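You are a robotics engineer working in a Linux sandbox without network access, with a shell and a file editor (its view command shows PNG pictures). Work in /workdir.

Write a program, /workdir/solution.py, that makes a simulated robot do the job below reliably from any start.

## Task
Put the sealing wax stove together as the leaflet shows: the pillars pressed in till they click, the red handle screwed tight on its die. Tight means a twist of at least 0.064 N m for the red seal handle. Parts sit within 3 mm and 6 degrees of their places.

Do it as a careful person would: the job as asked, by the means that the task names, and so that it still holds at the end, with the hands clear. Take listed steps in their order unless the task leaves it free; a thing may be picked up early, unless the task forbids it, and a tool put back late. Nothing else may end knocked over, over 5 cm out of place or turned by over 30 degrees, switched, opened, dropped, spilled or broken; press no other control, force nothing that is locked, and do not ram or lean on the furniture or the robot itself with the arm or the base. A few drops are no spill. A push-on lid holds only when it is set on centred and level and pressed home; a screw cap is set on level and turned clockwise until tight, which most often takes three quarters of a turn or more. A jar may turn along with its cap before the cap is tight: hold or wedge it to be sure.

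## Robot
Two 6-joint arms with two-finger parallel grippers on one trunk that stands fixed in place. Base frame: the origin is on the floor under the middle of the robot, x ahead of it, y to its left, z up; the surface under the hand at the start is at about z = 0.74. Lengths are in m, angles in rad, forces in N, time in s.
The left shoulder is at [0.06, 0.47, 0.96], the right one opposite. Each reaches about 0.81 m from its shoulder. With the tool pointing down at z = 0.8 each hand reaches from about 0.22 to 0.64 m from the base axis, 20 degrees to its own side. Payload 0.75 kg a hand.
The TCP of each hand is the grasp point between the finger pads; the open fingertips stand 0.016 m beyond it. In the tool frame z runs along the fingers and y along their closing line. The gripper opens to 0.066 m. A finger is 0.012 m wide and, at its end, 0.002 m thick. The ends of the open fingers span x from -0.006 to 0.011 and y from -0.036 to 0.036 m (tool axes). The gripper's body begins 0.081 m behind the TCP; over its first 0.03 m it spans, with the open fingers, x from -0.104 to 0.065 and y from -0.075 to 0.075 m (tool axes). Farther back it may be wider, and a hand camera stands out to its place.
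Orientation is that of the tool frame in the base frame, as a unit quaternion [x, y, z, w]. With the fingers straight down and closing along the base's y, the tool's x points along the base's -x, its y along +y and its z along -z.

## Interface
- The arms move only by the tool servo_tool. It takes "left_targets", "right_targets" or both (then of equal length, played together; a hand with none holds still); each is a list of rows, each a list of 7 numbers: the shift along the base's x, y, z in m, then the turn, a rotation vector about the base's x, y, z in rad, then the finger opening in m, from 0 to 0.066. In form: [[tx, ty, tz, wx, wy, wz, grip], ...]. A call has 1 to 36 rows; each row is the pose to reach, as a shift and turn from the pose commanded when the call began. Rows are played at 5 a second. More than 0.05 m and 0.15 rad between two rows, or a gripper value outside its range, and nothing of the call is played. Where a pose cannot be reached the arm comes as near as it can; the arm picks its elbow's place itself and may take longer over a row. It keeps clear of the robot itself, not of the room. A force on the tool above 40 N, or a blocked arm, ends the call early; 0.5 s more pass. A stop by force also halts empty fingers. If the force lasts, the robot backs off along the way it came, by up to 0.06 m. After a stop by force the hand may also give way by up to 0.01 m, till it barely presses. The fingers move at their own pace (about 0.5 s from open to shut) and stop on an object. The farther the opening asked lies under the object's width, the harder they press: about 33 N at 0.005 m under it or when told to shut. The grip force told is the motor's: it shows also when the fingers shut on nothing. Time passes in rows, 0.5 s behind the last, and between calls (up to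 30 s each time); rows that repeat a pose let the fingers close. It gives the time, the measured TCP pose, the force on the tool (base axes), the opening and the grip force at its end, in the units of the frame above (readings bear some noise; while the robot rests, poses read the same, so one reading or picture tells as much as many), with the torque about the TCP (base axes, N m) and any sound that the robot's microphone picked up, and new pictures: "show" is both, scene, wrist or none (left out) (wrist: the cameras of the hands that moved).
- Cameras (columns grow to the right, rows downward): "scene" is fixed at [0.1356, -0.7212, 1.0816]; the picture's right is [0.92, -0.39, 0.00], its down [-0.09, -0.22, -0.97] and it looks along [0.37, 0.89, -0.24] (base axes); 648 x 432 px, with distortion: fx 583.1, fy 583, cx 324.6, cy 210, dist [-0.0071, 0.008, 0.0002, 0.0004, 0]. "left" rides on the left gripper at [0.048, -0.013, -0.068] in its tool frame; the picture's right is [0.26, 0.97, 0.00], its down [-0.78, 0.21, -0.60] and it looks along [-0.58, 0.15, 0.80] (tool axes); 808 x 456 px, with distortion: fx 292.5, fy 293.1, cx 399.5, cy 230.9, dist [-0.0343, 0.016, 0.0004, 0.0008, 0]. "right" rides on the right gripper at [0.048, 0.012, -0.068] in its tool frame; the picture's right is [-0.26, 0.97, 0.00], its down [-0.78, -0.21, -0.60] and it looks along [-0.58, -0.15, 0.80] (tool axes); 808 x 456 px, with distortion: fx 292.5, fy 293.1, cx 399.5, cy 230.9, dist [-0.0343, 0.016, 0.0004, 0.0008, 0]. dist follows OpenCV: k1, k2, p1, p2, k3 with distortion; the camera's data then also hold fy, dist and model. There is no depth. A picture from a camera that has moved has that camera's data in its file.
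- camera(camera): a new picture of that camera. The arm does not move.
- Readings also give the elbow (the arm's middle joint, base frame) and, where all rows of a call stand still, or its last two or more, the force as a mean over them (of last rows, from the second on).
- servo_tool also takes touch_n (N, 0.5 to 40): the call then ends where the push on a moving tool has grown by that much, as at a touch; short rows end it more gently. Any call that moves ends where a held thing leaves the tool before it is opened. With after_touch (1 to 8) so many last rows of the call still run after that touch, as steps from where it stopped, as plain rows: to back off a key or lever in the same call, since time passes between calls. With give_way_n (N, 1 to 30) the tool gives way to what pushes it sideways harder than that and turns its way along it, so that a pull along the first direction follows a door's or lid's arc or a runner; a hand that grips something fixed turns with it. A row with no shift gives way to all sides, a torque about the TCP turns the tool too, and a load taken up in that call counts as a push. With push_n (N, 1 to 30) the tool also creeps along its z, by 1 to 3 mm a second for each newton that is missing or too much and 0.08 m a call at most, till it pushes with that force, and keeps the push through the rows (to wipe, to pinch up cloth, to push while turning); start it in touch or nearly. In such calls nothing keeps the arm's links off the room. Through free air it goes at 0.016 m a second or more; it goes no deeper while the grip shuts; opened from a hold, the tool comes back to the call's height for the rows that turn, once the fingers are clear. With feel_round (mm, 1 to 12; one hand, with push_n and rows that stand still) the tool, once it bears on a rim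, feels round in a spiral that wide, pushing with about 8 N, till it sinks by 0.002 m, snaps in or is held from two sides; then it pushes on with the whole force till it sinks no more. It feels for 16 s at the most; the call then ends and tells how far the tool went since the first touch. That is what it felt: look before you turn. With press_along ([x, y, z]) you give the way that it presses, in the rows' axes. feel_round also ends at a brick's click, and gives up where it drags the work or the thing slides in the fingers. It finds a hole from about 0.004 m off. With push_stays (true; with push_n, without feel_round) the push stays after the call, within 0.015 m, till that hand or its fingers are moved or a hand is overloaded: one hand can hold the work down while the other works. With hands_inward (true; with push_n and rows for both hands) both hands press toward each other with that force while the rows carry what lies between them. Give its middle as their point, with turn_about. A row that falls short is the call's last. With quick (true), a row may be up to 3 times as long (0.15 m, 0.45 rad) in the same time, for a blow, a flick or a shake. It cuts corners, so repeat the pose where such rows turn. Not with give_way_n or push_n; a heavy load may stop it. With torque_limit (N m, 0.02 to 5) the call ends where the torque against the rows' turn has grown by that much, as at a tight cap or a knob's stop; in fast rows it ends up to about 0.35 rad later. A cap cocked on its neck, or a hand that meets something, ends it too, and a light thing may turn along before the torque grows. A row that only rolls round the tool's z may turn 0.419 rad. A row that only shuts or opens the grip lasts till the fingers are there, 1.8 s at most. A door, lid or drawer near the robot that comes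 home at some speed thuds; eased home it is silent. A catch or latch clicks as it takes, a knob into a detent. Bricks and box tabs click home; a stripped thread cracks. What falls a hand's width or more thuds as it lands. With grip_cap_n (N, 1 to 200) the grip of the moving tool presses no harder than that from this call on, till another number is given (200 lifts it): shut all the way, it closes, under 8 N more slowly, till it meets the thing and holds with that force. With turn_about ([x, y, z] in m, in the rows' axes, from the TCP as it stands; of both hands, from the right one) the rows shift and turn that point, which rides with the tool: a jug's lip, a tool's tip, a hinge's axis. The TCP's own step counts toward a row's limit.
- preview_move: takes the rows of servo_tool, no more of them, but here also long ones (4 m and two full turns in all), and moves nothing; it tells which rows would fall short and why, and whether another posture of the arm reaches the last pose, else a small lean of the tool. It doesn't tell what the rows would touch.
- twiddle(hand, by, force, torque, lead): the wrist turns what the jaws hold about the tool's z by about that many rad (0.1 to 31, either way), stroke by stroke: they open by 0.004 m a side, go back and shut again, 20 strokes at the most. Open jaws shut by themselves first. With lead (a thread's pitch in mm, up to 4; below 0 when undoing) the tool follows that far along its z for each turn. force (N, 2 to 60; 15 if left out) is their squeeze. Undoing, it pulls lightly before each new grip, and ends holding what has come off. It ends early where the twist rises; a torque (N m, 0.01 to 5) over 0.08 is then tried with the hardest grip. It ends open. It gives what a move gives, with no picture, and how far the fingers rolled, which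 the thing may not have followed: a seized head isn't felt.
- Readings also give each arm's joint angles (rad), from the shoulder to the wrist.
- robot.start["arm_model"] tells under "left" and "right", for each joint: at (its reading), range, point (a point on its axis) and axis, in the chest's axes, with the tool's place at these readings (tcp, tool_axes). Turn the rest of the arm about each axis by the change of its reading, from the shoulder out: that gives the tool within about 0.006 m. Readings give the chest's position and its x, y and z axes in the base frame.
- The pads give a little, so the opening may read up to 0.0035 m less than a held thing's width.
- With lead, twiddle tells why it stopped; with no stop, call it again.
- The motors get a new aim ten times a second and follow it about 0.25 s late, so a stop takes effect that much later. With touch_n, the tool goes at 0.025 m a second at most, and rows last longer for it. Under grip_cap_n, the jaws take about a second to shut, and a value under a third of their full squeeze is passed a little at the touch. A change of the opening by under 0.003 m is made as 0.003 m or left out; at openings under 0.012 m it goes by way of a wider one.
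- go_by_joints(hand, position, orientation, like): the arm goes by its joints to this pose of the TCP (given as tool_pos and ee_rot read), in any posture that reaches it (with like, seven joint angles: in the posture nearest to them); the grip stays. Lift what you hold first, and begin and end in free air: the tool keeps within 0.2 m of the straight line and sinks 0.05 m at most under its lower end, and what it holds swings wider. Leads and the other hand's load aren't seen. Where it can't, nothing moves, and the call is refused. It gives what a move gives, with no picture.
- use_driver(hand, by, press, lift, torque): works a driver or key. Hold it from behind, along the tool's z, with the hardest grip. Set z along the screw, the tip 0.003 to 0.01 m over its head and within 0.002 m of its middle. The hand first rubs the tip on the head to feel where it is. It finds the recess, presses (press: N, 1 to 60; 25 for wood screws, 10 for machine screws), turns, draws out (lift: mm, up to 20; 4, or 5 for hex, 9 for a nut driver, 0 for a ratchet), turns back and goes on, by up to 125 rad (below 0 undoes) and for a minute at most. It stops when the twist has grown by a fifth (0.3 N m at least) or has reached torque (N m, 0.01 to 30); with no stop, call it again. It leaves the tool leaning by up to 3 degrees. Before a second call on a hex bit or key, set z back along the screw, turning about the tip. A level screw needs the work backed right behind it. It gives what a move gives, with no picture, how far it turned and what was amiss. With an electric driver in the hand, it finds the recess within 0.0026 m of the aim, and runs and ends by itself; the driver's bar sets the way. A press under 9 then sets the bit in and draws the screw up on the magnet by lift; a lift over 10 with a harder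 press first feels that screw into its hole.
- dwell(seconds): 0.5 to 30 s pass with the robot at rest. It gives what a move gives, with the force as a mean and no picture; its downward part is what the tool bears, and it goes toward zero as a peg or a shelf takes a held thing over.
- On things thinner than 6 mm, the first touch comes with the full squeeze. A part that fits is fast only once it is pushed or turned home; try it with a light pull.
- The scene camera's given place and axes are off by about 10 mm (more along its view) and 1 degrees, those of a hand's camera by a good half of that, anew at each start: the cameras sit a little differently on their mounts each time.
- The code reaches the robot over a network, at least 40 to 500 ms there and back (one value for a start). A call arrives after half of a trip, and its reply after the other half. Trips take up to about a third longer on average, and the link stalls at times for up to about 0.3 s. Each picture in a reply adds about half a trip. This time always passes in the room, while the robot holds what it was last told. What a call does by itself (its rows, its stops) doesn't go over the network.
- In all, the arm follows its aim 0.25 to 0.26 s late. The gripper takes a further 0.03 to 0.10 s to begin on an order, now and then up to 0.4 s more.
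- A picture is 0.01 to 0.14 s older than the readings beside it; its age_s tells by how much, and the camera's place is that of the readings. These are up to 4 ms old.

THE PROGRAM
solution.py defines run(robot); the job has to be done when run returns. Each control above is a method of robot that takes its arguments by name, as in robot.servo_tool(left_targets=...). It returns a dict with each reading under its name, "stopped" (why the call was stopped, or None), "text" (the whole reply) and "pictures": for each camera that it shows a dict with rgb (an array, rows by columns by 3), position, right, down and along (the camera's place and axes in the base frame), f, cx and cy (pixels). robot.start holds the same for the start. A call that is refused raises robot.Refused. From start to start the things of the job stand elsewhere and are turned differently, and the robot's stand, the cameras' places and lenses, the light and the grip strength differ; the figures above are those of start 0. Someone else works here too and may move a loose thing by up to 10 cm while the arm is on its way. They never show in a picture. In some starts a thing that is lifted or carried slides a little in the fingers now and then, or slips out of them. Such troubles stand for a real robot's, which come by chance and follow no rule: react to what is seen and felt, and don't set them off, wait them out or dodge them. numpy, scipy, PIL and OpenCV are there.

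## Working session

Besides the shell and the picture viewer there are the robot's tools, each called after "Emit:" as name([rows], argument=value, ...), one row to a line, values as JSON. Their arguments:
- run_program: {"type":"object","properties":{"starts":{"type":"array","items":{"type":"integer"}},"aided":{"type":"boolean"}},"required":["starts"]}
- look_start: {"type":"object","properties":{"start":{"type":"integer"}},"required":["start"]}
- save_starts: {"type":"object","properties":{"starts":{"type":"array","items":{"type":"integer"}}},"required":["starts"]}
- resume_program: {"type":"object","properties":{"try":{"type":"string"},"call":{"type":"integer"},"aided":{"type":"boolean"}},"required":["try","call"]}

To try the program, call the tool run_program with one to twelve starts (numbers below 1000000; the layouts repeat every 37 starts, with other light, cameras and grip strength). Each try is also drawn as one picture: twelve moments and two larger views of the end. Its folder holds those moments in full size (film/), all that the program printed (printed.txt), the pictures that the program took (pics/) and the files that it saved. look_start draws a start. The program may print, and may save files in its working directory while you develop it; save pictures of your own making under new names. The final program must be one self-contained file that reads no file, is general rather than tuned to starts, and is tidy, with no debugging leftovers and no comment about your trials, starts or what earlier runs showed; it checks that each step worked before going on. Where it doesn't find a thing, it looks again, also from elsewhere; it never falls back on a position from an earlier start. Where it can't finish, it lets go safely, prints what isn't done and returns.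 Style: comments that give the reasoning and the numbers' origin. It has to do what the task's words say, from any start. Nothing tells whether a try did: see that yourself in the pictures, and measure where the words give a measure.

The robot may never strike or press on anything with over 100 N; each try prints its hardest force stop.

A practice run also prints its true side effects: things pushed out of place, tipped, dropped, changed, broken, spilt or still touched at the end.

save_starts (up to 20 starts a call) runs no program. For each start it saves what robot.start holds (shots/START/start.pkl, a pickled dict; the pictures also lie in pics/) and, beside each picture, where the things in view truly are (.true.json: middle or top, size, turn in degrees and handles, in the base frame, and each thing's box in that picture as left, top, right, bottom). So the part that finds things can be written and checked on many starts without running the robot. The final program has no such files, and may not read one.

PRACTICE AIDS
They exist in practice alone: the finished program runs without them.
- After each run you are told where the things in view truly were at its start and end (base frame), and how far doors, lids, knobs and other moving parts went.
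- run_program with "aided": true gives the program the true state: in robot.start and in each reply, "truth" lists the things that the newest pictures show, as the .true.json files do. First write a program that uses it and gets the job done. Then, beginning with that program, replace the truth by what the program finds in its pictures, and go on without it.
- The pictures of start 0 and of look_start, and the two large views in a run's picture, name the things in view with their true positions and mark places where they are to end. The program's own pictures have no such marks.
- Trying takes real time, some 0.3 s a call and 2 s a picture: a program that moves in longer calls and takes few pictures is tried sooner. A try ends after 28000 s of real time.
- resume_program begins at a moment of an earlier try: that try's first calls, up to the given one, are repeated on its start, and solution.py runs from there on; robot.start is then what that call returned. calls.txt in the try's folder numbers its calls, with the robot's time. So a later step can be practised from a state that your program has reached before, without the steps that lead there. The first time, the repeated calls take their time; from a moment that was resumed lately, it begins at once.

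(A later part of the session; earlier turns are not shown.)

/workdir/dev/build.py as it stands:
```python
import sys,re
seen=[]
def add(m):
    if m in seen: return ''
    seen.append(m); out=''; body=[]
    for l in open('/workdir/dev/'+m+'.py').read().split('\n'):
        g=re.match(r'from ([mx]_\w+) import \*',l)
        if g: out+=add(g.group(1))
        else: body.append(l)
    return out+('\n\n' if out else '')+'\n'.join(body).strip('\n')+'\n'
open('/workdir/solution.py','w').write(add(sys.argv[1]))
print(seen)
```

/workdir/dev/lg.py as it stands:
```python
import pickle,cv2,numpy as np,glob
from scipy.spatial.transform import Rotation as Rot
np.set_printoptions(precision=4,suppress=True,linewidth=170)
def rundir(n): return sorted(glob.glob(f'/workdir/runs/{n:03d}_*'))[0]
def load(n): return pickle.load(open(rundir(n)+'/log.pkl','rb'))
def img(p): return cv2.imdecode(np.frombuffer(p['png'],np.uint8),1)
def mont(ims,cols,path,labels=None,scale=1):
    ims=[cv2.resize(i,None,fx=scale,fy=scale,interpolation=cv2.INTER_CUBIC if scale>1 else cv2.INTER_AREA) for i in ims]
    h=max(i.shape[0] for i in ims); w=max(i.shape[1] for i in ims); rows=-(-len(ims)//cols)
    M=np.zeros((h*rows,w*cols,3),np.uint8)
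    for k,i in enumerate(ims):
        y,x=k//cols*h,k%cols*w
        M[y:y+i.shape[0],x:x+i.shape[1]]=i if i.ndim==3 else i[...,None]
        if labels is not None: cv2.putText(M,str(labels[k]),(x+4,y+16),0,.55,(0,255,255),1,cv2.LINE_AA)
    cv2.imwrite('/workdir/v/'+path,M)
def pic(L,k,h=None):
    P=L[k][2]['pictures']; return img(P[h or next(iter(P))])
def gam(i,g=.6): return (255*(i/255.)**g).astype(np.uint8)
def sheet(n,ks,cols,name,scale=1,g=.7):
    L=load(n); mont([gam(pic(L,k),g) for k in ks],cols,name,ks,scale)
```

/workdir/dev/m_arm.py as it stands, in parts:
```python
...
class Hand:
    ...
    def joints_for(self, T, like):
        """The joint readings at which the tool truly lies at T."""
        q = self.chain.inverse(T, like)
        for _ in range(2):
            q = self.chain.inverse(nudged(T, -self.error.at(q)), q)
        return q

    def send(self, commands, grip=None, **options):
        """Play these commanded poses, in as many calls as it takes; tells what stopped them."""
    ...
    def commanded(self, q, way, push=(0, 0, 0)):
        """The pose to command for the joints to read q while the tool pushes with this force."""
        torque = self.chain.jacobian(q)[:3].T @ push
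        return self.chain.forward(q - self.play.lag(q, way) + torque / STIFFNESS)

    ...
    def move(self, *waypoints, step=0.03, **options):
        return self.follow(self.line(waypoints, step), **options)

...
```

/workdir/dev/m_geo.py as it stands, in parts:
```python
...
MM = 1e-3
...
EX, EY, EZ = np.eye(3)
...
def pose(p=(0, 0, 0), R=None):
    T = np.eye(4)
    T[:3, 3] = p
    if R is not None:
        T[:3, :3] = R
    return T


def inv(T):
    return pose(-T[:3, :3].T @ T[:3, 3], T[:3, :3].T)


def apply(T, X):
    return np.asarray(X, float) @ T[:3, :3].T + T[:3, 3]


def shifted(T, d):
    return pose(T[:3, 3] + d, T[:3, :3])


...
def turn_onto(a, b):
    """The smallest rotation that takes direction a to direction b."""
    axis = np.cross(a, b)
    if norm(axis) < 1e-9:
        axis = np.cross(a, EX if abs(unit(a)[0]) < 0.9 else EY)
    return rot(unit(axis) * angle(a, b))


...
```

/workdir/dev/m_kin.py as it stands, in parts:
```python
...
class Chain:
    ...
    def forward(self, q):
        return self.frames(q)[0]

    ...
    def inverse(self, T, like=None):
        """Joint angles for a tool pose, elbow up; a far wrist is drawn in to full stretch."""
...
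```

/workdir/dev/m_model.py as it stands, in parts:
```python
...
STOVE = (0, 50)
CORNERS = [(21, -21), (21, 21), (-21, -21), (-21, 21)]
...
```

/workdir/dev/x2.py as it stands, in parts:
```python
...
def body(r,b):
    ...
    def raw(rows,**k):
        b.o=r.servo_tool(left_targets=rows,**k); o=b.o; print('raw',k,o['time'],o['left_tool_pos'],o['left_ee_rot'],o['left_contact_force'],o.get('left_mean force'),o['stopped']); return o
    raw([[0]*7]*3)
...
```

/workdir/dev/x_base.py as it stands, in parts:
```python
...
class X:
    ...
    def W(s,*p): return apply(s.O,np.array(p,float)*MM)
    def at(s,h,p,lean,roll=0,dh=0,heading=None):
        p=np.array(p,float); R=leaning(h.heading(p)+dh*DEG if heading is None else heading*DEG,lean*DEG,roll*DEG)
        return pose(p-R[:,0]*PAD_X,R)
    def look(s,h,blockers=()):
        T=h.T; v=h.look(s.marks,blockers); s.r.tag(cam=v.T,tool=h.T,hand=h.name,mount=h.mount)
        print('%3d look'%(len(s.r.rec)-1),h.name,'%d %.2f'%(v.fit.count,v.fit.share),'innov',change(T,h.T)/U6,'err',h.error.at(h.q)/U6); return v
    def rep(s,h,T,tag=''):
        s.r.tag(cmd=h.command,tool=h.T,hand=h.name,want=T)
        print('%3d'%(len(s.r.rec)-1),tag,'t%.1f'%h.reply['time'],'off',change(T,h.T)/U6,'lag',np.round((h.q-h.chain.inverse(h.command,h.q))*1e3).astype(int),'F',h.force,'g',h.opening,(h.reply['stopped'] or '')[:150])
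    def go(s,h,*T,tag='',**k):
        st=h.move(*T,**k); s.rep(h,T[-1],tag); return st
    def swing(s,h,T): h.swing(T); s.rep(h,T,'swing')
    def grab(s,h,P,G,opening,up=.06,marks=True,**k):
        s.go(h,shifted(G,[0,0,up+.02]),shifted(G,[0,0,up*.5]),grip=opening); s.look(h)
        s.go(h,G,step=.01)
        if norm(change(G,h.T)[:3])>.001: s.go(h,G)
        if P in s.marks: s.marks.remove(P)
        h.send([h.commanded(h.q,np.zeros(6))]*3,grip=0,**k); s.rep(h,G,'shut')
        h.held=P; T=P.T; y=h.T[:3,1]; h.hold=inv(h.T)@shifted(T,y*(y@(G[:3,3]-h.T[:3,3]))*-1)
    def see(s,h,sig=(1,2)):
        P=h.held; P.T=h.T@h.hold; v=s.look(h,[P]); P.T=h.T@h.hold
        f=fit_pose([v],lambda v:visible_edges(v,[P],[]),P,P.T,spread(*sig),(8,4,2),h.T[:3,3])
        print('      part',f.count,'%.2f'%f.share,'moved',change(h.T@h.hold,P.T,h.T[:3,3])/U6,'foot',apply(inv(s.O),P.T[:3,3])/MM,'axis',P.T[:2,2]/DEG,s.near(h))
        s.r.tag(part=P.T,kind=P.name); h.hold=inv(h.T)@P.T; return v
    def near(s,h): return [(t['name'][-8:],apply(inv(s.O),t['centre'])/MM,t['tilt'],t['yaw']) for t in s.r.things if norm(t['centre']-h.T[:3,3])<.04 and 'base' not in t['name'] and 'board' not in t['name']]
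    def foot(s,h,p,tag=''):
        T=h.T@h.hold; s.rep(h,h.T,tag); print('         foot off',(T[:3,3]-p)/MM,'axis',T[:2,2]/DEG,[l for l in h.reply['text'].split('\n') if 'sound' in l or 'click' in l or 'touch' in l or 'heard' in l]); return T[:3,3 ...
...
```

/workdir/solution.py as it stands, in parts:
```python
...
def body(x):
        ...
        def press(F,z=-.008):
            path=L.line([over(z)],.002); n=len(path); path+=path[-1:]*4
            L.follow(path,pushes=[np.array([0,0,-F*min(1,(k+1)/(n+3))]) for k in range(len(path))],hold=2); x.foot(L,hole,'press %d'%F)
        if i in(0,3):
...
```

View /workdir/start0/pics/000_scene.png

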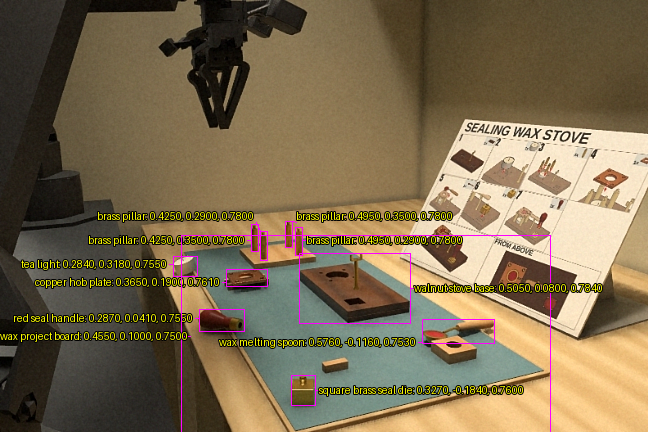

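```bash
cd /workdir/dev; cat > x_5.py <<'EOF'
from x_base import *
import os
def body(x):
    L,R,r=x.L,x.R,x.r
    print('real',time.time(),os.getcwd(),os.path.exists('/workdir/dev/lg.py'),r.start['left_ee_rot'],r.start['left_tool_pos'])
    x.swing(R,x.at(R,[.30,-.25,.95],10))
    x.swing(L,x.at(L,[.42,.2,.95],10)); x.look(L)
    for i,(lean,hh) in enumerate(((22,.036),(22,.036))):
        P=x.pillars[i]; hole=x.W(STOVE[0]+CORNERS[i][0],STOVE[1]+CORNERS[i][1],18)
        G=x.at(L,P.T[:3,3]+[0,0,hh],lean); x.grab(L,P,G,.03,up=.07)
        x.go(L,shifted(G,[0,0,.014]),step=.007,hold=0); x.go(L,shifted(G,[0,0,.075]))
        def over(dz,dxy=(0,0)):
            T=x.at(L,hole,lean); Rr=turn_onto(T[:3,:3]@L.hold[:3,2],EZ)@T[:3,:3]
            return pose(hole+[*dxy,dz]-Rr@L.hold[:3,3],Rr)
        x.go(L,over(.07),over(.02)); x.see(L)
        if i==0:
            for d in (np.array([.7,0,0,0,2,0]),np.array([0,-3,0,0,0,0]),np.array([0,0,-2,0,0,0])):
                q0=L.q.copy(); qc=L.chain.inverse(L.command,L.q); p0=L.read[:3,3].copy()
                for s in ([1]*8+[-1]*12 if d[0] else [1]*14):
                    qc=qc+s*d*1e-3; L.send([L.chain.forward(qc)])
                    print('cmd',(qc-q0)*1e3,'q',(L.q-q0)*1e3,'p',(L.read[:3,3]-p0)/MM,L.reply['left_joint angles'],L.reply['time'])
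        x.go(L,over(.012)); x.go(L,over(.003)); x.see(L)
        for k in range(4):
            L.move(over(.003),over(-.005),step=.003,free=False); e=x.foot(L,hole,'peck')
            if e[2]<-.002: break
            if k==0: x.see(L)
            L.move(over(.004)); x.foot(L,hole,'up')
        L.send([L.commanded(L.q,np.zeros(6))]*3,grip=.022); x.rep(L,L.T,'open'); L.held=None
        Rr=L.T[:3,:3]; sh=hole+[0,0,.045]
        G=pose(sh-Rr@np.array([6.5,0,16])*MM,Rr)
        x.go(L,shifted(G,[0,0,.003]),step=.01); x.look(L,[P]); print(x.near(L))
        x.go(L,shifted(G,[0,0,.002]),step=.01)
        L.send([L.commanded(L.q,np.zeros(6))]*3,grip=0.0 if i==0 else .005); x.rep(L,G,'shut')
        q=L.joints_for(shifted(G,[0,0,-.001]),L.q); way=np.sign(q-L.q); last=0
        for F in (8,14,20,26,32):
            st=L.send([L.commanded(q,way,np.array([0,0,-f])) for f in (last/2+F/2,F,F)]); last=F; x.rep(L,G,'press %d'%F)
            print('   ',[k for k in L.reply if not k.startswith(('left','right','chest'))],[l for l in L.reply['text'].split('\n') if not l.startswith(('left','right','chest'))])
            if st: break
        L.send([L.commanded(q,way,np.array([0,0,-f])) for f in (20,10,0,0)]); x.rep(L,G,'relax')
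        L.send([L.commanded(L.q,np.zeros(6))]*3,grip=.02); x.rep(L,G,'open')
        T=shifted(G,[0,0,.04]); x.go(L,T); x.look(L); print([(apply(inv(x.O),t['centre'])/MM,t['tilt']) for t in r.things if 'pillar' in t['name'] or 'base' in t['name']])
        x.swing(L,shifted(T,[-.02,.05,.03]))
    print('real',time.time())
EOF
python build.py x_5
```

```text
['x_5', 'x_base', 'm_arm', 'm_kin', 'm_fit', 'm_model', 'm_view', 'm_geo']
```

Emit:
run_program(starts=[2,5], aided=true)

```text
start 2: the program ran to its end; ended at 135 s after 113 calls; force stops 1, the hardest at 40 N; side effects: none; picture: runs/008_start2/film.png
truly, at the start (base frame, m): tea light middle [0.334, 0.283, 0.757], turned -111.0 degrees; copper hob plate middle [0.365, 0.14, 0.761], turned -90.0 degrees; wax melting spoon middle [0.387, -0.244, 0.754], turned 64.0 degrees; square brass seal die middle [0.474, -0.199, 0.76], turned -25.0 degrees; brass pillar middle [0.425, 0.24, 0.78], turned 90.0 degrees; brass pillar middle [0.425, 0.3, 0.78], turned 90.0 degrees; brass pillar middle [0.495, 0.24, 0.78], turned 90.0 degrees; brass pillar middle [0.495, 0.3, 0.78], turned 90.0 degrees; red seal handle middle [0.387, -0.019, 0.759], turned 67.0 degrees; wax project board middle [0.455, 0.05, 0.75], turned -90.0 degrees; walnut stove base middle [0.505, 0.03, 0.784], turned -90.0 degrees
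truly, at the end (base frame, m): tea light middle [0.334, 0.283, 0.757], turned -111.0 degrees; copper hob plate middle [0.365, 0.14, 0.761], turned -90.0 degrees; wax melting spoon middle [0.387, -0.244, 0.754], turned 64.0 degrees; square brass seal die middle [0.474, -0.199, 0.76], turned -25.0 degrees; brass pillar middle [0.546, 0.075, 0.771], turned 40.0 degrees; brass pillar middle [0.425, 0.3, 0.78], turned 90.0 degrees; brass pillar middle [0.548, 0.05, 0.787], turned 61.0 degrees; brass pillar middle [0.495, 0.3, 0.78], turned 90.0 degrees; red seal handle middle [0.387, -0.018, 0.759], turned 74.0 degrees; wax project board middle [0.455, 0.05, 0.75], turned -90.0 degrees; walnut stove base middle [0.526, 0.022, 0.784], turned -93.0 degrees; wax stove leaflet middle [0.765, 0.159, 0.873], turned -97.0 degrees
2  -0.12] []
 99 open t117.6 off [0. 0. 0. 0. 0. 0.] lag [ 1 23  3 -5  4  7] F [ 6.01 -4.9  -1.81] g 0.0224 
100  t119.2 off [-0.19  0.25 -0.    0.1   0.33 -0.04] lag [ 1 43 -7 -5 11  7] F [ 13.2 -10.9  -5.2] g 0.0224 
101 look left 449 0.24 innov [-0.  0. -0.  0.  0. -0.] err [ 0.43  2.84 -1.63  0.4   0.63 -0.88]
[]
102  t120.8 off [-1.49  1.57 -3.21  0.03  0.11 -0.02] lag [ 2 27 10 -4 -4  7] F [11.7 -9.4 -2.3] g 0.0224 
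103 shut t122.2 off [-0.99  2.38 -1.12  0.06  0.01  0.37] lag [ 0 24  9  4  2 -6] F [ 4.63 -3.7  -2.81] g 0.0049 
104 press 8 t123.6 off [ -4.51   4.95 -11.35   0.97   1.29   0.31] lag [ 3  0 17  1 -8 -2] F [-5.5  4.7  2.4] g 0.0049 
    ['stopped', 'text', 'time', 'stops so far', 'truth', 'pictures'] ['time: 123.6', 'stops so far: 1, the hardest at 40 N']
105 press 14 t125.0 off [ -9.94   9.29 -24.84   2.48   3.21   0.19] lag [4 8 5 0 3 1] F [-6.1  5.4  2. ] g 0.0049 
    ['stopped', 'text', 'time', 'stops so far', 'truth', 'pictures'] ['time: 125.0', 'stops so far: 1, the hardest at 40 N']
106 press 20 t126.4 off [-15.06  12.06 -32.68   3.42   4.25   0.28] lag [ 1  2  6  3 -1 -5] F [ 1.2 -0.5  4.3] g 0.0049 
    ['stopped', 'text', 'time', 'stops so far', 'truth', 'pictures'] ['time: 126.4', 'stops so far: 1, the hardest at 40 N']
107 press 26 t127.7 off [-21.37  15.82 -43.81   4.6    5.55   0.15] lag [-2  1  8  6 -7 -7] F [ 1.4 -0.4  3.2] g 0.0049 
    ['stopped', 'text', 'time', 'stops so far', 'truth', 'pictures'] ['time: 127.7', 'stops so far: 1, the hardest at 40 N']
108 press 32 t129.1 off [-22.48  16.89 -44.88   4.69   6.11  -0.02] lag [  1 -11  -2  -3 -11   3] F [ 0.9  0.4 11.1] g 0.0049 
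    ['stopped', 'text', 'time', 'stops so far', 'truth', 'pictures'] ['time: 129.1', 'stops so far: 1, the hardest at 40 N']
109 relax t130.7 off [ -4.4    2.58 -18.95   1.11   1.21   0.09] lag [-1 36 22  5 -2 -4] F [ 1.  -0.1 -5.7] g 0.0049 
110 open t132.0 off [ -4.7    2.58 -19.55   0.99   1.28   0.21] lag [ 0 25 10 -3  1  3] F [ 6.39 -4.87 -3.15] g 0.0198 
111  t133.4 off [ 1.59 -2.13  2.24 -0.15 -0.31  0.04] lag [-3 44  3  3  6 -1] F [-0.2  0.5 -5.3] g 0.0198 
112 look left 505 0.26 innov [-0.  0. -0.  0.  0. -0.] err [ 0.41  2.76 -1.69  0.41  0.65 -0.91]
[(array([41., 45., 24.]), 90), (array([-80., 270.,  33.]), 0), (array([43., 20., 40.]), 0), (array([-10., 270.,  33.]), 0), (array([21., -8., 37.]), 0)]
113 swing t135.1 off [ 1.8   1.41  1.67 -0.18 -0.16  0.28] lag [ 3 36 -2 -1  4  2] F [13.1 -8.5 -2.1] g 0.0198 
real 1798641544.6483018

start 5: the program ran to its end; ended at 140 s after 117 calls; force stops 1, the hardest at 45 N; side effects: none; picture: runs/008_start5/film.png
truly, at the start (base frame, m): tea light middle [0.301, 0.262, 0.757], turned -123.0 degrees; copper hob plate middle [0.365, 0.14, 0.761], turned -90.0 degrees; wax melting spoon middle [0.335, -0.137, 0.754], turned -40.0 degrees; square brass seal die middle [0.393, -0.042, 0.76], turned 50.0 degrees; brass pillar middle [0.425, 0.24, 0.78], turned 90.0 degrees; brass pillar middle [0.425, 0.3, 0.78], turned 90.0 degrees; brass pillar middle [0.495, 0.24, 0.78], turned 90.0 degrees; brass pillar middle [0.495, 0.3, 0.78], turned 90.0 degrees; red seal handle middle [0.602, -0.126, 0.759], turned 149.0 degrees; wax project board middle [0.455, 0.05, 0.75], turned -90.0 degrees; walnut stove base middle [0.505, 0.03, 0.784], turned -90.0 degrees
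truly, at the end (base frame, m): tea light middle [0.301, 0.262, 0.757], turned -122.0 degrees; copper hob plate middle [0.365, 0.14, 0.761], turned -90.0 degrees; wax melting spoon middle [0.335, -0.137, 0.754], turned -40.0 degrees; square brass seal die middle [0.393, -0.042, 0.76], turned 50.0 degrees; brass pillar middle [0.525, 0.102, 0.788], turned 78.0 degrees; brass pillar middle [0.425, 0.3, 0.78], turned 90.0 degrees; brass pillar middle [0.525, 0.06, 0.787], turned 64.0 degrees; brass pillar middle [0.495, 0.3, 0.78], turned 90.0 degrees; red seal handle middle [0.6, -0.125, 0.759], turned 154.0 degrees; wax project board middle [0.455, 0.05, 0.75], turned -90.0 degrees; walnut stove base middle [0.505, 0.031, 0.784], turned -90.0 degrees; wax stove leaflet middle [0.793, 0.105, 0.873], turned -102.0 degrees
10  -1 -11] F [11.6 -9.8 -5.1] g 0.0225 
105 look left 562 0.71 innov [ 0.12 -0.41  0.11 -0.02 -0.07 -0.13] err [ 1.5   4.53 -3.46 -0.35  2.89  3.93]
[]
106  t125.0 off [ 0.78 -3.68  3.99 -0.42 -0.18 -0.37] lag [-3 42 -5 -2  8  2] F [ 13.2 -10.6  -4.2] g 0.0225 
107 shut t126.4 off [ 2.   -3.76  7.97 -0.4  -0.46 -0.37] lag [ 0 23  8  7  3 -8] F [-2.31  2.2  -2.28] g 0.0049 
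108 press 8 t127.8 off [-0.04 -1.17  0.33 -0.03  0.15 -0.46] lag [ -1 -10 -12  -5  -7   8] F [ 5.  -4.  12.4] g 0.005 
    ['stopped', 'text', 'time', 'truth', 'pictures'] ['time: 127.8']
109 press 14 t129.1 off [ 0.15 -0.25 -0.04  0.25  0.31 -0.28] lag [  0 -21 -24   0 -13   3] F [ 6.7 -5.5 18.8] g 0.0049 
    ['stopped', 'text', 'time', 'truth', 'pictures'] ['time: 129.1']
110 press 20 t130.5 off [-0.76  0.45 -0.11  0.47  0.46 -0.48] lag [  0 -36 -32   1 -22   7] F [ 1.8 -1.6 23.7] g 0.0049 
    ['stopped', 'text', 'time', 'truth', 'pictures'] ['time: 130.5']
111 press 26 t131.8 off [-1.15  0.69 -0.19  0.73  0.48 -0.44] lag [ -2 -50 -42   7 -31   2] F [10.7 -7.2 30.5] g 0.0049 
    ['stopped', 'text', 'time', 'truth', 'pictures'] ['time: 131.8']
112 press 32 t133.3 off [-1.37  0.16  1.51  0.52  0.57 -0.49] lag [ -1 -53 -43   1 -30   6] F [-0.1 -0.7  2.8] g 0.005 stopped in row 3 (left hand): the force on the tool passed its limit at 45 N (the readings are from after the stop); the commanded pose is now the mea
    ['stopped', 'text', 'time', 'stops so far', 'stopped in row 3 (left hand)', 'truth', 'pictures'] ['time: 133.3', 'stops so far: 1, the hardest at 45 N', 'stopped in row 3 (left hand): the force on the tool passed its limit at 45 N (the readings are from after the stop); the commanded pose is now the measured one']
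113 relax t134.9 off [ 21.86 -17.93  34.92  -3.74  -4.86  -0.48] lag [ -1  -2 -73   0 -15   6] F [ 2.3 -1.1 -5.4] g 0.0049 
114 open t136.4 off [ 47.75 -38.86  84.89  -8.26 -11.1   -0.94] lag [  -1   23 -110    5  -10    2] F [ 0.6  -0.07 -3.94] g 0.02 
115  t138.0 off [ 27.78 -23.79  58.42  -5.38  -7.17  -0.67] lag [  -2   26 -117    2  -15    7] F [ 13.3 -11.1  -2.5] g 0.02 
116 look left 184 0.79 innov [ 0.01  0.04 -0.29  0.    0.05  0.1 ] err [ 1.77  4.4  -4.51 -0.77  3.28  3.66]
[(array([20., 72., 41.]), 0), (array([-80., 270.,  33.]), 0), (array([20., 30., 40.]), 0), (array([-10., 270.,  33.]), 0), (array([ 0.,  1., 37.]), 0)]
117 swing t139.7 off [ 2.01 -1.37  0.97 -0.13 -0.38 -0.43] lag [ 0 36  1  1  0  1] F [10.6 -8.2 -2.9] g 0.02 
real 1798641557.5386603
```

```bash
cd /workdir; ls runs; cat runs/008_start2/printed.txt | cut -c1-230 | head -135
```

```text
004_start2
005_start2
006_start2
007_start2
008_start2
008_start5
mount 0.9431700067270483 [ 41.07  -3.9  -59.01]
mount 0.9290171790085785 [ 49.05  12.31 -71.56]
real 1798641301.8441832 /workdir/runs/008_start2 True [0.001, 1.0, 0.005, -0.005] [0.3589, 0.2139, 1.0603]
  1 swing t3.0 off [-0.19  0.87 -0.05 -0.21  0.07 -0.17] lag [ 6 23 -4 -1  9 12] F [7.2 7.2 1.4] g 0.0661 
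  2 swing t4.5 off [-0.75 -0.26  0.35 -0.14  0.13  0.08] lag [-2  2  1  0  6 -4] F [ 0.6 -1.7  4.8] g 0.0661 
  3 look left 771 0.78 innov [ 0.38  2.02 -1.51  0.15  0.88 -0.99] err [ 0.38  2.02 -1.51  0.15  0.88 -0.99]
  4  t7.6 off [ 0.61  0.34 -1.91  0.01  0.03  0.13] lag [ 0 10 -2 -2  2  1] F [ 0.8 -1.   3.8] g 0.03 
  5 look left 477 0.70 innov [-1.23  0.01  0.02  0.02 -0.04 -0.15] err [-0.58  2.53 -2.01  0.37  0.68 -0.85]
  6  t9.9 off [ 0.28 -0.21  1.59 -0.09 -0.11  0.  ] lag [ 0  6 -2 -3  4  3] F [ 1.3 -0.4  4.5] g 0.03 
  7  t11.1 off [ 0.38 -0.09  0.78  0.09 -0.15  0.27] lag [ -2   6   6  11   2 -16] F [-2.8  0.9  3.7] g 0.03 
  8 shut t12.5 off [ 0.48 -0.58  0.98  0.09 -0.27  0.16] lag [-1 20  6  2 -1 -1] F [ 2.03 -0.64  0.19] g 0.0103 
  9  t13.6 off [-0.48  0.12 -0.44  0.26 -0.07  0.05] lag [ -4  33  15  16  -3 -16] F [ 0.8 -2.5 -8.6] g 0.0103 
 10  t15.2 off [-1.09  0.63 -1.74  0.25  0.2   0.12] lag [ -3  34  17   9  -2 -10] F [ 0.9  0.1 -8.5] g 0.0103 
 11  t18.0 off [-2.3   0.16  1.13 -0.08  0.13 -0.11] lag [ 0  2 11  0  1  1] F [0.7 0.2 2.7] g 0.0103 
 12 look left 430 0.80 innov [ 0.44  0.08  1.6  -0.04  0.    0.05] err [ 0.57  2.97 -1.61  0.43  0.66 -0.89]
      part 109 0.82 moved [-1.16  0.9  -0.29 -0.35 -0.77  0.02] foot [18.4  29.82 40.4 ] axis [-0.63  0.47] [('s pillar', array([18., 30., 70.]), 1, 71.0)]
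cmd [  0.63  -2.48 -11.08  -0.13   1.    -0.98] q [ 0.67  1.64 -0.5  -1.35  0.66  1.39] p [ 0.   0.3 -0.9] [0.731, 0.85, 0.0, 1.07, -0.016, 0.822, 0.031] 19.4
cmd [  1.33  -2.48 -11.08  -0.13   3.    -0.98] q [ 0.68  1.66  0.88 -1.34 -0.74  1.38] p [-0.1  0.4 -1.3] [0.731, 0.85, 0.0, 1.07, -0.016, 0.822, 0.031] 20.4
cmd [  2.03  -2.48 -11.08  -0.13   5.    -0.98] q [ 0.41  3.55  3.99 -0.02  3.4  -0.3 ] p [-1.5  1.7 -3.9] [0.731, 0.853, 0.0, 1.072, -0.016, 0.829, 0.031] 21.4
cmd [  2.73  -2.48 -11.08  -0.13   7.    -0.98] q [ 1.31  4.23  3.37 -0.48  3.32  0.84] p [-1.1  2.  -4.1] [0.731, 0.855, 0.0, 1.07, -0.016, 0.829, 0.03] 22.3
cmd [  3.43  -2.48 -11.08  -0.13   9.    -0.98] q [ 1.45  4.26  4.02 -0.55  2.64  1.  ] p [-1.1  2.1 -4.3] [0.731, 0.855, 0.0, 1.072, -0.016, 0.829, 0.03] 23.3
cmd [  4.13  -2.48 -11.08  -0.13  11.    -0.98] q [1.45 6.69 2.53 0.94 4.25 0.22] p [-1.1  2.4 -5.4] [0.73, 0.855, 0.0, 1.075, -0.014, 0.826, 0.03] 24.3
cmd [  4.83  -2.48 -11.08  -0.13  13.    -0.98] q [ 1.7   6.85  3.13  0.97  5.44 -4.07] p [-1.3  2.8 -5.8] [0.73, 0.855, 0.0, 1.075, -0.016, 0.826, 0.035] 25.5
cmd [  5.53  -2.48 -11.08  -0.13  15.    -0.98] q [ 4.29  6.16  5.45 -0.17  4.14 -1.6 ] p [-0.6  4.1 -6.1] [0.728, 0.855, 0.0, 1.075, -0.016, 0.827, 0.031] 26.5
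cmd [  4.83  -2.48 -11.08  -0.13  13.    -0.98] q [ 4.68  6.07  5.96 -0.36  3.7  -1.11] p [-0.5  4.3 -6.2] [0.728, 0.855, 0.0, 1.075, -0.016, 0.827, 0.031] 27.5
cmd [  4.13  -2.48 -11.08  -0.13  11.    -0.98] q [ 4.98  6.54  5.64 -1.51  5.38 -0.19] p [-0.7  4.5 -6.5] [0.728, 0.855, 0.0, 1.075, -0.016, 0.829, 0.031] 28.5
cmd [  3.43  -2.48 -11.08  -0.13   9.    -0.98] q [ 4.49  6.45  5.85  0.21  7.81 -1.57] p [-1.1  4.8 -6.7] [0.728, 0.855, 0.0, 1.075, -0.016, 0.831, 0.031] 29.4
cmd [  2.73  -2.48 -11.08  -0.13   7.    -0.98] q [ 4.61  6.45  5.14  0.14  8.52 -1.4 ] p [-1.   4.8 -6.5] [0.728, 0.857, 0.0, 1.073, -0.016, 0.833, 0.031] 30.4
cmd [  2.03  -2.48 -11.08  -0.13   5.    -0.98] q [ 4.34  6.98  4.11  0.27  9.03 -1.74] p [-1.   4.6 -6.5] [0.728, 0.857, 0.0, 1.072, -0.016, 0.833, 0.031] 31.4
cmd [  1.33  -2.48 -11.08  -0.13   3.    -0.98] q [ 3.41  7.79  2.22  1.21 10.01 -5.07] p [-1.1  4.1 -6.4] [0.728, 0.857, 0.0, 1.072, -0.016, 0.833, 0.033] 32.4
cmd [  0.63  -2.48 -11.08  -0.13   1.    -0.98] q [ 3.7   7.42 -0.56  0.07  8.9  -2.25] p [-0.3  3.4 -5.1] [0.73, 0.857, 0.0, 1.066, -0.016, 0.834, 0.033] 33.4
cmd [ -0.07  -2.48 -11.08  -0.13  -1.    -0.98] q [ 3.7   9.01 -4.17 -3.57 10.05  4.23] p [-0.2  2.6 -4.9] [0.73, 0.857, 0.0, 1.066, -0.012, 0.833, 0.026] 34.3
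cmd [ -0.77  -2.48 -11.08  -0.13  -3.    -0.98] q [ 2.18  8.34 -1.56 -1.94  5.95  2.52] p [-0.6  2.  -5.1] [0.73, 0.859, 0.0, 1.066, -0.012, 0.831, 0.028] 35.2
cmd [ -1.47  -2.48 -11.08  -0.13  -5.    -0.98] q [ 1.51  9.71 -2.81 -3.7  -5.97  1.5 ] p [ 0.7 -0.1 -4.6] [0.731, 0.859, 0.0, 1.066, -0.014, 0.817, 0.031] 36.2
cmd [ -2.17  -2.48 -11.08  -0.13  -7.    -0.98] q [ 0.22  9.71 -2.44 -3.   -6.31 -0.17] p [ 0.2 -0.6 -4.7] [0.733, 0.859, 0.0, 1.068, -0.014, 0.817, 0.033] 37.2
cmd [ -2.87  -2.48 -11.08  -0.13  -9.    -0.98] q [-0.28  9.23 -1.16 -2.73 -7.11 -0.83] p [-0.1 -0.7 -4.8] [0.733, 0.859, 0.0, 1.066, -0.014, 0.817, 0.033] 38.3
cmd [ -2.58 -14.71  -9.92   2.59  -1.88  -0.15] q [-0.53  0.13 -0.33  1.93  3.14 -2.25] p [-0.4  0.3 -0.2] [0.733, 0.859, 0.0, 1.066, -0.014, 0.82, 0.033] 39.2
cmd [ -2.58 -17.71  -9.92   2.59  -1.88  -0.15] q [-0.6  -0.02 -0.36  2.35 -3.24 -1.88] p [ 0.5 -0.5  0.4] [0.733, 0.859, 0.0, 1.066, -0.014, 0.813, 0.033] 40.2
cmd [ -2.58 -20.71  -9.92   2.59  -1.88  -0.15] q [-2.15  1.76 -3.63  2.15  0.08 -3.3 ] p [-0.1 -1.3  0.2] [0.735, 0.859, 0.0, 1.066, -0.014, 0.815, 0.035] 41.2
cmd [ -2.58 -23.71  -9.92   2.59  -1.88  -0.15] q [-2.09  0.07 -1.29  2.74  4.18 -4.23] p [-0.9 -0.4  0.1] [0.735, 0.859, 0.0, 1.066, -0.014, 0.82, 0.035] 42.1
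cmd [ -2.58 -26.71  -9.92   2.59  -1.88  -0.15] q [-2.17  0.49 -2.42  3.18 -1.67 -3.88] p [ 0.1 -1.3  0.7] [0.735, 0.859, 0.0, 1.066, -0.014, 0.815, 0.035] 43.1
cmd [ -2.58 -29.71  -9.92   2.59  -1.88  -0.15] q [-2.17  0.34 -2.49  3.18 -1.45 -3.88] p [ 0.1 -1.3  0.8] [0.735, 0.859, 0.0, 1.066, -0.014, 0.813, 0.035] 44.1
cmd [ -2.58 -32.71  -9.92   2.59  -1.88  -0.15] q [-2.76 -0.55 -0.29  4.12  1.99 -5.67] p [-0.9 -0.7  0.3] [0.735, 0.859, 0.0, 1.066, -0.014, 0.82, 0.035] 45.0
cmd [ -2.58 -35.71  -9.92   2.59  -1.88  -0.15] q [-1.62 -2.66  2.64  1.43 -6.14 -2.44] p [ 0.  -1.1  1.2] [0.735, 0.859, 0.0, 1.066, -0.014, 0.815, 0.035] 46.0
cmd [ -2.58 -38.71  -9.92   2.59  -1.88  -0.15] q [-1.62 -3.11  2.44  1.42 -5.49 -2.42] p [ 0.  -1.1  1.5] [0.735, 0.857, 0.0, 1.066, -0.014, 0.815, 0.035] 47.0
cmd [ -2.58 -41.71  -9.92   2.59  -1.88  -0.15] q [-1.73 -1.83 -1.97  1.89  2.01 -2.72] p [-0.2 -0.9  1.7] [0.735, 0.857, 0.0, 1.066, -0.014, 0.819, 0.035] 48.0
cmd [ -2.58 -44.71  -9.92   2.59  -1.88  -0.15] q [-2.14 -2.71 -1.17  3.14  0.28 -3.81] p [-0.1 -1.1  2.1] [0.735, 0.857, 0.0, 1.065, -0.014, 0.819, 0.035] 49.0
cmd [ -2.58 -47.71  -9.92   2.59  -1.88  -0.15] q [-1.61 -2.92 -2.94  0.96  6.26 -2.76] p [-0.5 -0.7  2.4] [0.735, 0.855, 0.0, 1.065, -0.014, 0.822, 0.035] 50.1
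cmd [ -2.58 -50.71  -9.92   2.59  -1.88  -0.15] q [-1.7  -8.02 -1.02  0.9  -1.5  -2.15] p [ 0.6 -1.8  5.5] [0.735, 0.852, 0.0, 1.065, -0.014, 0.815, 0.035] 51.1
cmd [ -2.58 -53.71  -9.92   2.59  -1.88  -0.15] q [-1.42 -8.18 -2.98 -0.29  2.44 -1.2 ] p [ 0.5 -1.7  6. ] [0.735, 0.85, 0.0, 1.065, -0.014, 0.819, 0.035] 52.0
cmd [ -1.16 -45.52  -8.94   2.89  -4.33   1.05] q [-0.32 -6.58  3.81  0.06 -8.15  0.32] p [ 0.8 -1.   3.4] [0.735, 0.845, 0.0, 1.066, -0.014, 0.812, 0.035] 53.0
cmd [ -1.16 -45.52 -10.94   2.89  -4.33   1.05] q [-0.32 -7.01  3.57  0.05 -7.48  0.33] p [ 0.8 -1.   3.7] [0.735, 0.843, 0.0, 1.066, -0.014, 0.812, 0.035] 54.0
cmd [ -1.16 -45.52 -12.94   2.89  -4.33   1.05] q [ 0.07 -8.11  3.57 -0.18 -6.39  0.86] p [ 0.9 -0.8  4.3] [0.735, 0.843, 0.0, 1.066, -0.014, 0.813, 0.035] 54.9
cmd [ -1.16 -45.52 -14.94   2.89  -4.33   1.05] q [ 0.21 -8.99  0.5  -1.32 -0.63  1.66] p [ 0.8 -0.8  5.5] [0.735, 0.843, 0.0, 1.063, -0.014, 0.82, 0.035] 55.9
cmd [ -1.16 -45.52 -16.94   2.89  -4.33   1.05] q [ 0.69 -8.61 -1.34 -2.25 -3.93  3.33] p [ 1.7 -1.4  6.2] [0.735, 0.841, 0.0, 1.063, -0.014, 0.815, 0.035] 56.9
cmd [ -1.16 -45.52 -18.94   2.89  -4.33   1.05] q [ 0.27 -9.81  0.14 -0.45 -6.15  0.01] p [ 1.8 -1.5  6.6] [0.735, 0.841, 0.0, 1.063, -0.014, 0.815, 0.035] 57.9
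cmd [ -1.16 -45.52 -20.94   2.89  -4.33   1.05] q [ -0.9  -10.04  -6.11   2.17  -3.28  -2.49] p [ 2.5 -2.6  8.8] [0.735, 0.841, 0.0, 1.058, -0.014, 0.817, 0.035] 58.9
cmd [ -1.16 -45.52 -22.94   2.89  -4.33   1.05] q [-0.67 -9.83 -8.98  2.   -0.62 -2.14] p [ 2.8 -2.7  9.5] [0.735, 0.841, 0.0, 1.056, -0.014, 0.817, 0.035] 59.8
cmd [ -1.16 -45.52 -24.94   2.89  -4.33   1.05] q [ -1.01 -10.64 -12.47   3.7    1.75  -5.25] p [ 3.3 -3.1 11.1] [0.735, 0.84, 0.0, 1.052, -0.014, 0.82, 0.035] 60.8
cmd [ -1.16 -45.52 -26.94   2.89  -4.33   1.05] q [ -0.74  -9.85 -22.41   2.8    6.13  -3.71] p [ 4.7 -4.3 13.9] [0.735, 0.84, 0.0, 1.044, -0.014, 0.824, 0.035] 61.9
cmd [ -1.16 -45.52 -28.94   2.89  -4.33   1.05] q [ -0.4  -11.73 -18.9    1.55  -4.63  -2.1 ] p [ 5.6 -5.1 14.7] [0.735, 0.84, 0.0, 1.044, -0.014, 0.817, 0.035] 62.8
cmd [ -1.16 -45.52 -30.94   2.89  -4.33   1.05] q [ -0.53 -11.72 -19.62   1.62  -3.92  -2.27] p [ 5.6 -5.2 14.9] [0.735, 0.84, 0.0, 1.044, -0.014, 0.817, 0.035] 63.8
cmd [ -1.16 -45.52 -32.94   2.89  -4.33   1.05] q [ -0.69 -13.44 -19.61   2.7   -4.01  -2.98] p [ 5.8 -5.3 16. ] [0.735, 0.838, 0.0, 1.044, -0.014, 0.817, 0.035] 64.9
cmd [ -1.16 -45.52 -34.94   2.89  -4.33   1.05] q [ -0.73 -12.22 -23.37   2.69  -1.48  -2.98] p [ 6.1 -5.6 16.4] [0.735, 0.838, 0.0, 1.044, -0.014, 0.815, 0.035] 65.9
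 61  t67.0 off [ 0.06  0.52  1.79 -0.04 -0.03  0.1 ] lag [-1  2 22  6 -2 -4] F [-13.8  11.6   2. ] g 0.0103 
 62  t68.2 off [ 0.65 -0.15  0.79 -0.17 -0.13 -0.05] lag [1 4 6 0 0 0] F [ 2.3 -2.1  3.8] g 0.0103 
 63 look left 420 0.81 innov [ 0.11 -0.1  -0.03  0.01 -0.07 -0.  ] err [ 0.66  2.89 -1.61  0.43  0.59 -0.89]
      part 110 0.75 moved [-0.13  0.09  0.01 -0.14 -0.12  0.01] foot [21.84 28.64 21.74] axis [-0.32  0.3 ] [('s pillar', array([22., 29., 52.]), 0, 70.0)]
 64 peck t70.5 off [-0.  0.  0.  0.  0.  0.] lag [ 1  5  4 -3  6  4] F [-0.7  0.5  3.5] g 0.0103 
         foot off [ 0.16 -0.17 -4.3 ] axis [0.09 0.03] []
 65 open t71.9 off [-0.  0.  0.  0.  0.  0.] lag [-1 24  7  4  5 -3] F [-7.6   6.97 -1.26] g 0.0224 
 66  t73.7 off [ 1.24 -0.7   2.47 -0.08 -0.2  -0.  ] lag [ 0 42 -2  3  1 -1] F [ 16.2 -13.8  -4.8] g 0.0224 
 67 look left 477 0.84 innov [-0.28 -0.02  0.19 -0.04  0.09 -0.03] err [ 0.38  2.78 -1.47  0.38  0.69 -0.94]
[]
 68  t75.3 off [-0.34  0.1  -0.83 -0.05  0.09 -0.04] lag [ 1  5  5 -3  1  3] F [ 2.4 -1.8  4.3] g 0.0224 
 69 shut t76.7 off [ 0.16 -0.1   1.56 -0.19  0.03 -0.05] lag [ 1 23 11  0 -2  1] F [ 2.65 -2.52 -0.99] g 0.0046 
 70 press 8 t78.0 off [ 0.06 -0.01  0.87 -0.15  0.13 -0.06] lag [  3 -17 -11  -6  -9   7] F [ 6.6 -5.8 15.6] g 0.0046 
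    ['stopped', 'text', 'time', 'truth', 'pictures'] ['time: 78.0']
 71 press 14 t79.4 off [-0.95  1.09 -0.12  0.14  0.29  0.  ] lag [  2 -32 -17  -2 -19   4] F [ 0.8 -0.2 20.8] g 0.0046 
    ['stopped', 'text', 'time', 'heard', 'truth', 'pictures'] ['time: 79.4', 'heard: snap']
 72 press 20 t80.8 off [-1.05  1.2  -0.32  0.15  0.29  0.  ] lag [  2 -47 -25   0 -32   4] F [ 12.4 -11.1  25.8] g 0.0046 
    ['stopped', 'text', 'time', 'truth', 'pictures'] ['time: 80.8']
 73 press 26 t82.5 off [-1.35  1.29 -0.11  0.19  0.36 -0.15] lag [  3 -48 -25  -2 -30   7] F [-3.5  2.3  0.7] g 0.0046 stopped in row 3 (left hand): the force on the tool passed its limit at 40 N (the readings are from after the s
    ['stopped', 'text', 'time', 'stops so far', 'stopped in row 3 (left hand)', 'truth', 'pictures'] ['time: 82.5', 'stops so far: 1, the hardest at 40 N', 'stopped in row 3 (left hand): the force on the tool passed its limit at 4
 74 relax t84.1 off [ 12.58 -10.29  19.66  -2.38  -3.21  -0.66] lag [  2  -2 -38  -1 -20  15] F [-1.2  0.9 -8.4] g 0.0046 
 75 open t85.5 off [ 30.9  -27.85  60.23  -6.65  -7.83  -0.91] lag [  0  17 -81  -5 -11   7] F [ 1.5  -1.63 -5.93] g 0.0198 
 76  t86.9 off [ 21.63 -18.54  52.9   -4.85  -5.66  -0.32] lag [   2   29 -116   -4    0   10] F [ 18.3 -15.4  -1.5] g 0.0198 
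 77 look left 183 0.81 innov [ 0.02  0.51 -0.03  0.08  0.01  0.07] err [ 0.67  3.07 -1.97  0.58  0.61 -0.92]
[(array([-80., 210.,  33.]), 0), (array([-80., 270.,  33.]), 0), (array([43., 20., 40.]), 0), (array([-10., 270.,  33.]), 0), (array([21., -8., 37.]), 0)]
 78 swing t88.8 off [ 0.7  -0.36 -1.3  -0.01  0.46 -0.04] lag [ 1 41 -7 -1 11  2] F [ 14.2 -10.7  -2.5] g 0.0198 
 79  t91.4 off [0.06 0.68 0.5  0.16 0.25 0.09] lag [ 0  1 -1 -2 11  4] F [ 1.1 -0.3  4.7] g 0.0296 
 80 look left 624 0.67 innov [ 0.65 -0.45  0.5   0.   -0.11  0.05] err [ 0.35  2.45 -1.32  0.46  0.58 -0.69]
 81  t93.6 off [ 0.61 -0.56 -0.28  0.09  0.01 -0.08] lag [ 0  4 -4  6  7 -4] F [ 1.3 -0.9  5. ] g 0.0296 
 82 shut t95.0 off [ 0.31 -0.67 -0.17  0.14  0.26  0.04] lag [ 0 15  4 -1  8  0] F [-5.57  3.06 -0.01] g 0.0103 
 83  t96.4 off [-0.7  -0.48 -2.04 -0.07  0.43 -0.02] lag [  0  32  -3 -11   1  12] F [ 9.  -6.8 -7.9] g 0.0103 
 84  t98.0 off [-0.14  0.5  -0.98 -0.12  0.27  0.31] lag [ 3 29 16 -8  0  5] F [ 0.5  0.7 -8.4] g 0.0103 
 85  t100.5 off [ 0.18 -0.6  -2.76  0.12  0.44  0.43] lag [  1  14 -10   0  13  -5] F [-0.4  0.4  3.8] g 0.0103 
 86 look left 369 0.10 innov [-0.  0. -0.  0.  0. -0.] err [ 0.46  2.91 -1.65  0.42  0.64 -0.85]
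      part 109 0.75 moved [-1.1   0.69  0.18 -0.43 -1.27  0.03] foot [20.6  70.87 35.38] axis [-0.83  0.31] [('s pillar', array([20., 71., 65.]), 1, 93.0)]
 87  t102.2 off [ 0.98 -0.93  1.67 -0.34 -0.23  0.24] lag [-1  7 17  0 -5  0] F [-12.   10.1   1.7] g 0.0103 
 88  t103.4 off [-0.12 -0.22 -0.5  -0.07  0.17  0.16] lag [ 0 10 -4 -4  8  1] F [-0.3 -1.1  3. ] g 0.0103 
 89 look left 355 0.09 innov [-0.  0. -0.  0.  0. -0.] err [ 0.45  2.91 -1.6   0.39  0.64 -0.86]
      part 109 0.75 moved [-0.12  0.1   0.11 -0.08 -0.15 -0.  ] foot [20.74 70.78 20.6 ] axis [0.02 0.15] [('s pillar', array([21., 71., 50.]), 0, 93.0)]
 90 peck t105.7 off [ 0. -0. -0.  0.  0.  0.] lag [ 0  2  1  3  7 -4] F [-3.8  2.2  8.4] g 0.0103 
         foot off [ 1.95 -0.81 -0.26] axis [-0.46  0.19] []
 91 look left 352 0.12 innov [-0.  0. -0.  0.  0. -0.] err [ 0.45  2.94 -1.62  0.41  0.64 -0.85]
      part 109 0.75 moved [ 0.12 -0.08  0.04  0.54  0.73  0.  ] foot [22.6  70.46 17.85] axis [ 0.26 -0.36] [('s pillar', array([23., 70., 48.]), 1, 94.0)]
 92 up t107.3 off [-0. -0.  0.  0.  0.  0.] lag [ 0 44 -3  5  4 -3] F [ 15.8 -11.6  -5.1] g 0.0103 
         foot off [0.4  0.33 1.7 ] axis [-0.04 -0.14] []
 93 peck t109.2 off [-0. -0.  0.  0.  0.  0.] lag [-1  1  0  5 -2 -4] F [ 1.4 -0.3  9.5] g 0.0106 
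         foot off [ 2.44 -1.41 -0.2 ] axis [-0.7   0.45] []
 94 up t110.3 off [0. 0. 0. 0. 0. 0.] lag [ 0 43  9  0  5 -1] F [ 1.6 -0.8 -8. ] g 0.0106 
         foot off [ 0.95 -0.84  5.5 ] axis [0.04 0.09] []
 95 peck t112.1 off [0. 0. 0. 0. 0. 0.] lag [-1  2 -3  0  6 -3] F [-0.1  0.6  9.4] g 0.0106 
         foot off [ 1.32 -1.36 -0.26] axis [-0.36  0.34] []
 96 up t113.3 off [ 0. -0.  0.  0.  0.  0.] lag [ 0 46  5  0  9  0] F [ 4.8 -3.7 -6.8] g 0.0106 
         foot off [ 0.33 -0.21  3.83] axis [ 0.23 -0.11] []
 97 peck t115.0 off [ 0. -0.  0.  0.  0.  0.] lag [ 1  0 -1 -3  7  5] F [-3.6  3.3  8.9] g 0.0106 
         foot off [ 0.98 -0.61 -0.34] axis [-0.28  0.27] []
 98 up t116.2 off [-0. -0.  0.  0.  0.  0.] lag [ 0 44  9 -3  8  4] F [ 1.4 -1.2 -8. ] g 0.0106 
         foot off [-0.24 -0.1   3.73] axis [ 0.2  -0.12] []
 99 open t117.6 off [0. 0. 0. 0. 0. 0.] lag [ 1 23  3 -5  4  7] F [ 6.01 -4.9  -1.81] g 0.0224 
100  t119.2 off [-0.19  0.25 -0.    0.1   0.33 -0.04] lag [ 1 43 -7 -5 11  7] F [ 13.2 -10.9  -5.2] g 0.0224 
101 look left 449 0.24 innov [-0.  0. -0.  0.  0. -0.] err [ 0.43  2.84 -1.63  0.4   0.63 -0.88]
[]
102  t120.8 off [-1.49  1.57 -3.21  0.03  0.11 -0.02] lag [ 2 27 10 -4 -4  7] F [11.7 -9.4 -2.3] g 0.0224 
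103 shut t122.2 off [-0.99  2.38 -1.12  0.06  0.01  0.37] lag [ 0 24  9  4  2 -6] F [ 4.63 -3.7  -2.81] g 0.0049 
104 press 8 t123.6 off [ -4.51   4.95 -11.35   0.97   1.29   0.31] lag [ 3  0 17  1 -8 -2] F [-5.5  4.7  2.4] g 0.0049 
    ['stopped', 'text', 'time', 'stops so far', 'truth', 'pictures'] ['time: 123.6', 'stops so far: 1, the hardest at 40 N']
105 press 14 t125.0 off [ -9.94   9.29 -24.84   2.48   3.21   0.19] lag [4 8 5 0 3 1] F [-6.1  5.4  2. ] g 0.0049 
    ['stopped', 'text', 'time', 'stops so far', 'truth', 'pictures'] ['time: 125.0', 'stops so far: 1, the hardest at 40 N']
106 press 20 t126.4 off [-15.06  12.06 -32.68   3.42   4.25   0.28] lag [ 1  2  6  3 -1 -5] F [ 1.2 -0.5  4.3] g 0.0049 
    ['stopped', 'text', 'time', 'stops so far', 'truth', 'pictures'] ['time: 126.4', 'stops so far: 1, the hardest at 40 N']
107 press 26 t127.7 off [-21.37  15.82 -43.81   4.6    5.55   0.15] lag [-2  1  8  6 -7 -7] F [ 1.4 -0.4  3.2] g 0.0049 
    ['stopped', 'text', 'time', 'stops so far', 'truth', 'pictures'] ['time: 127.7', 'stops so far: 1, the hardest at 40 N']
```

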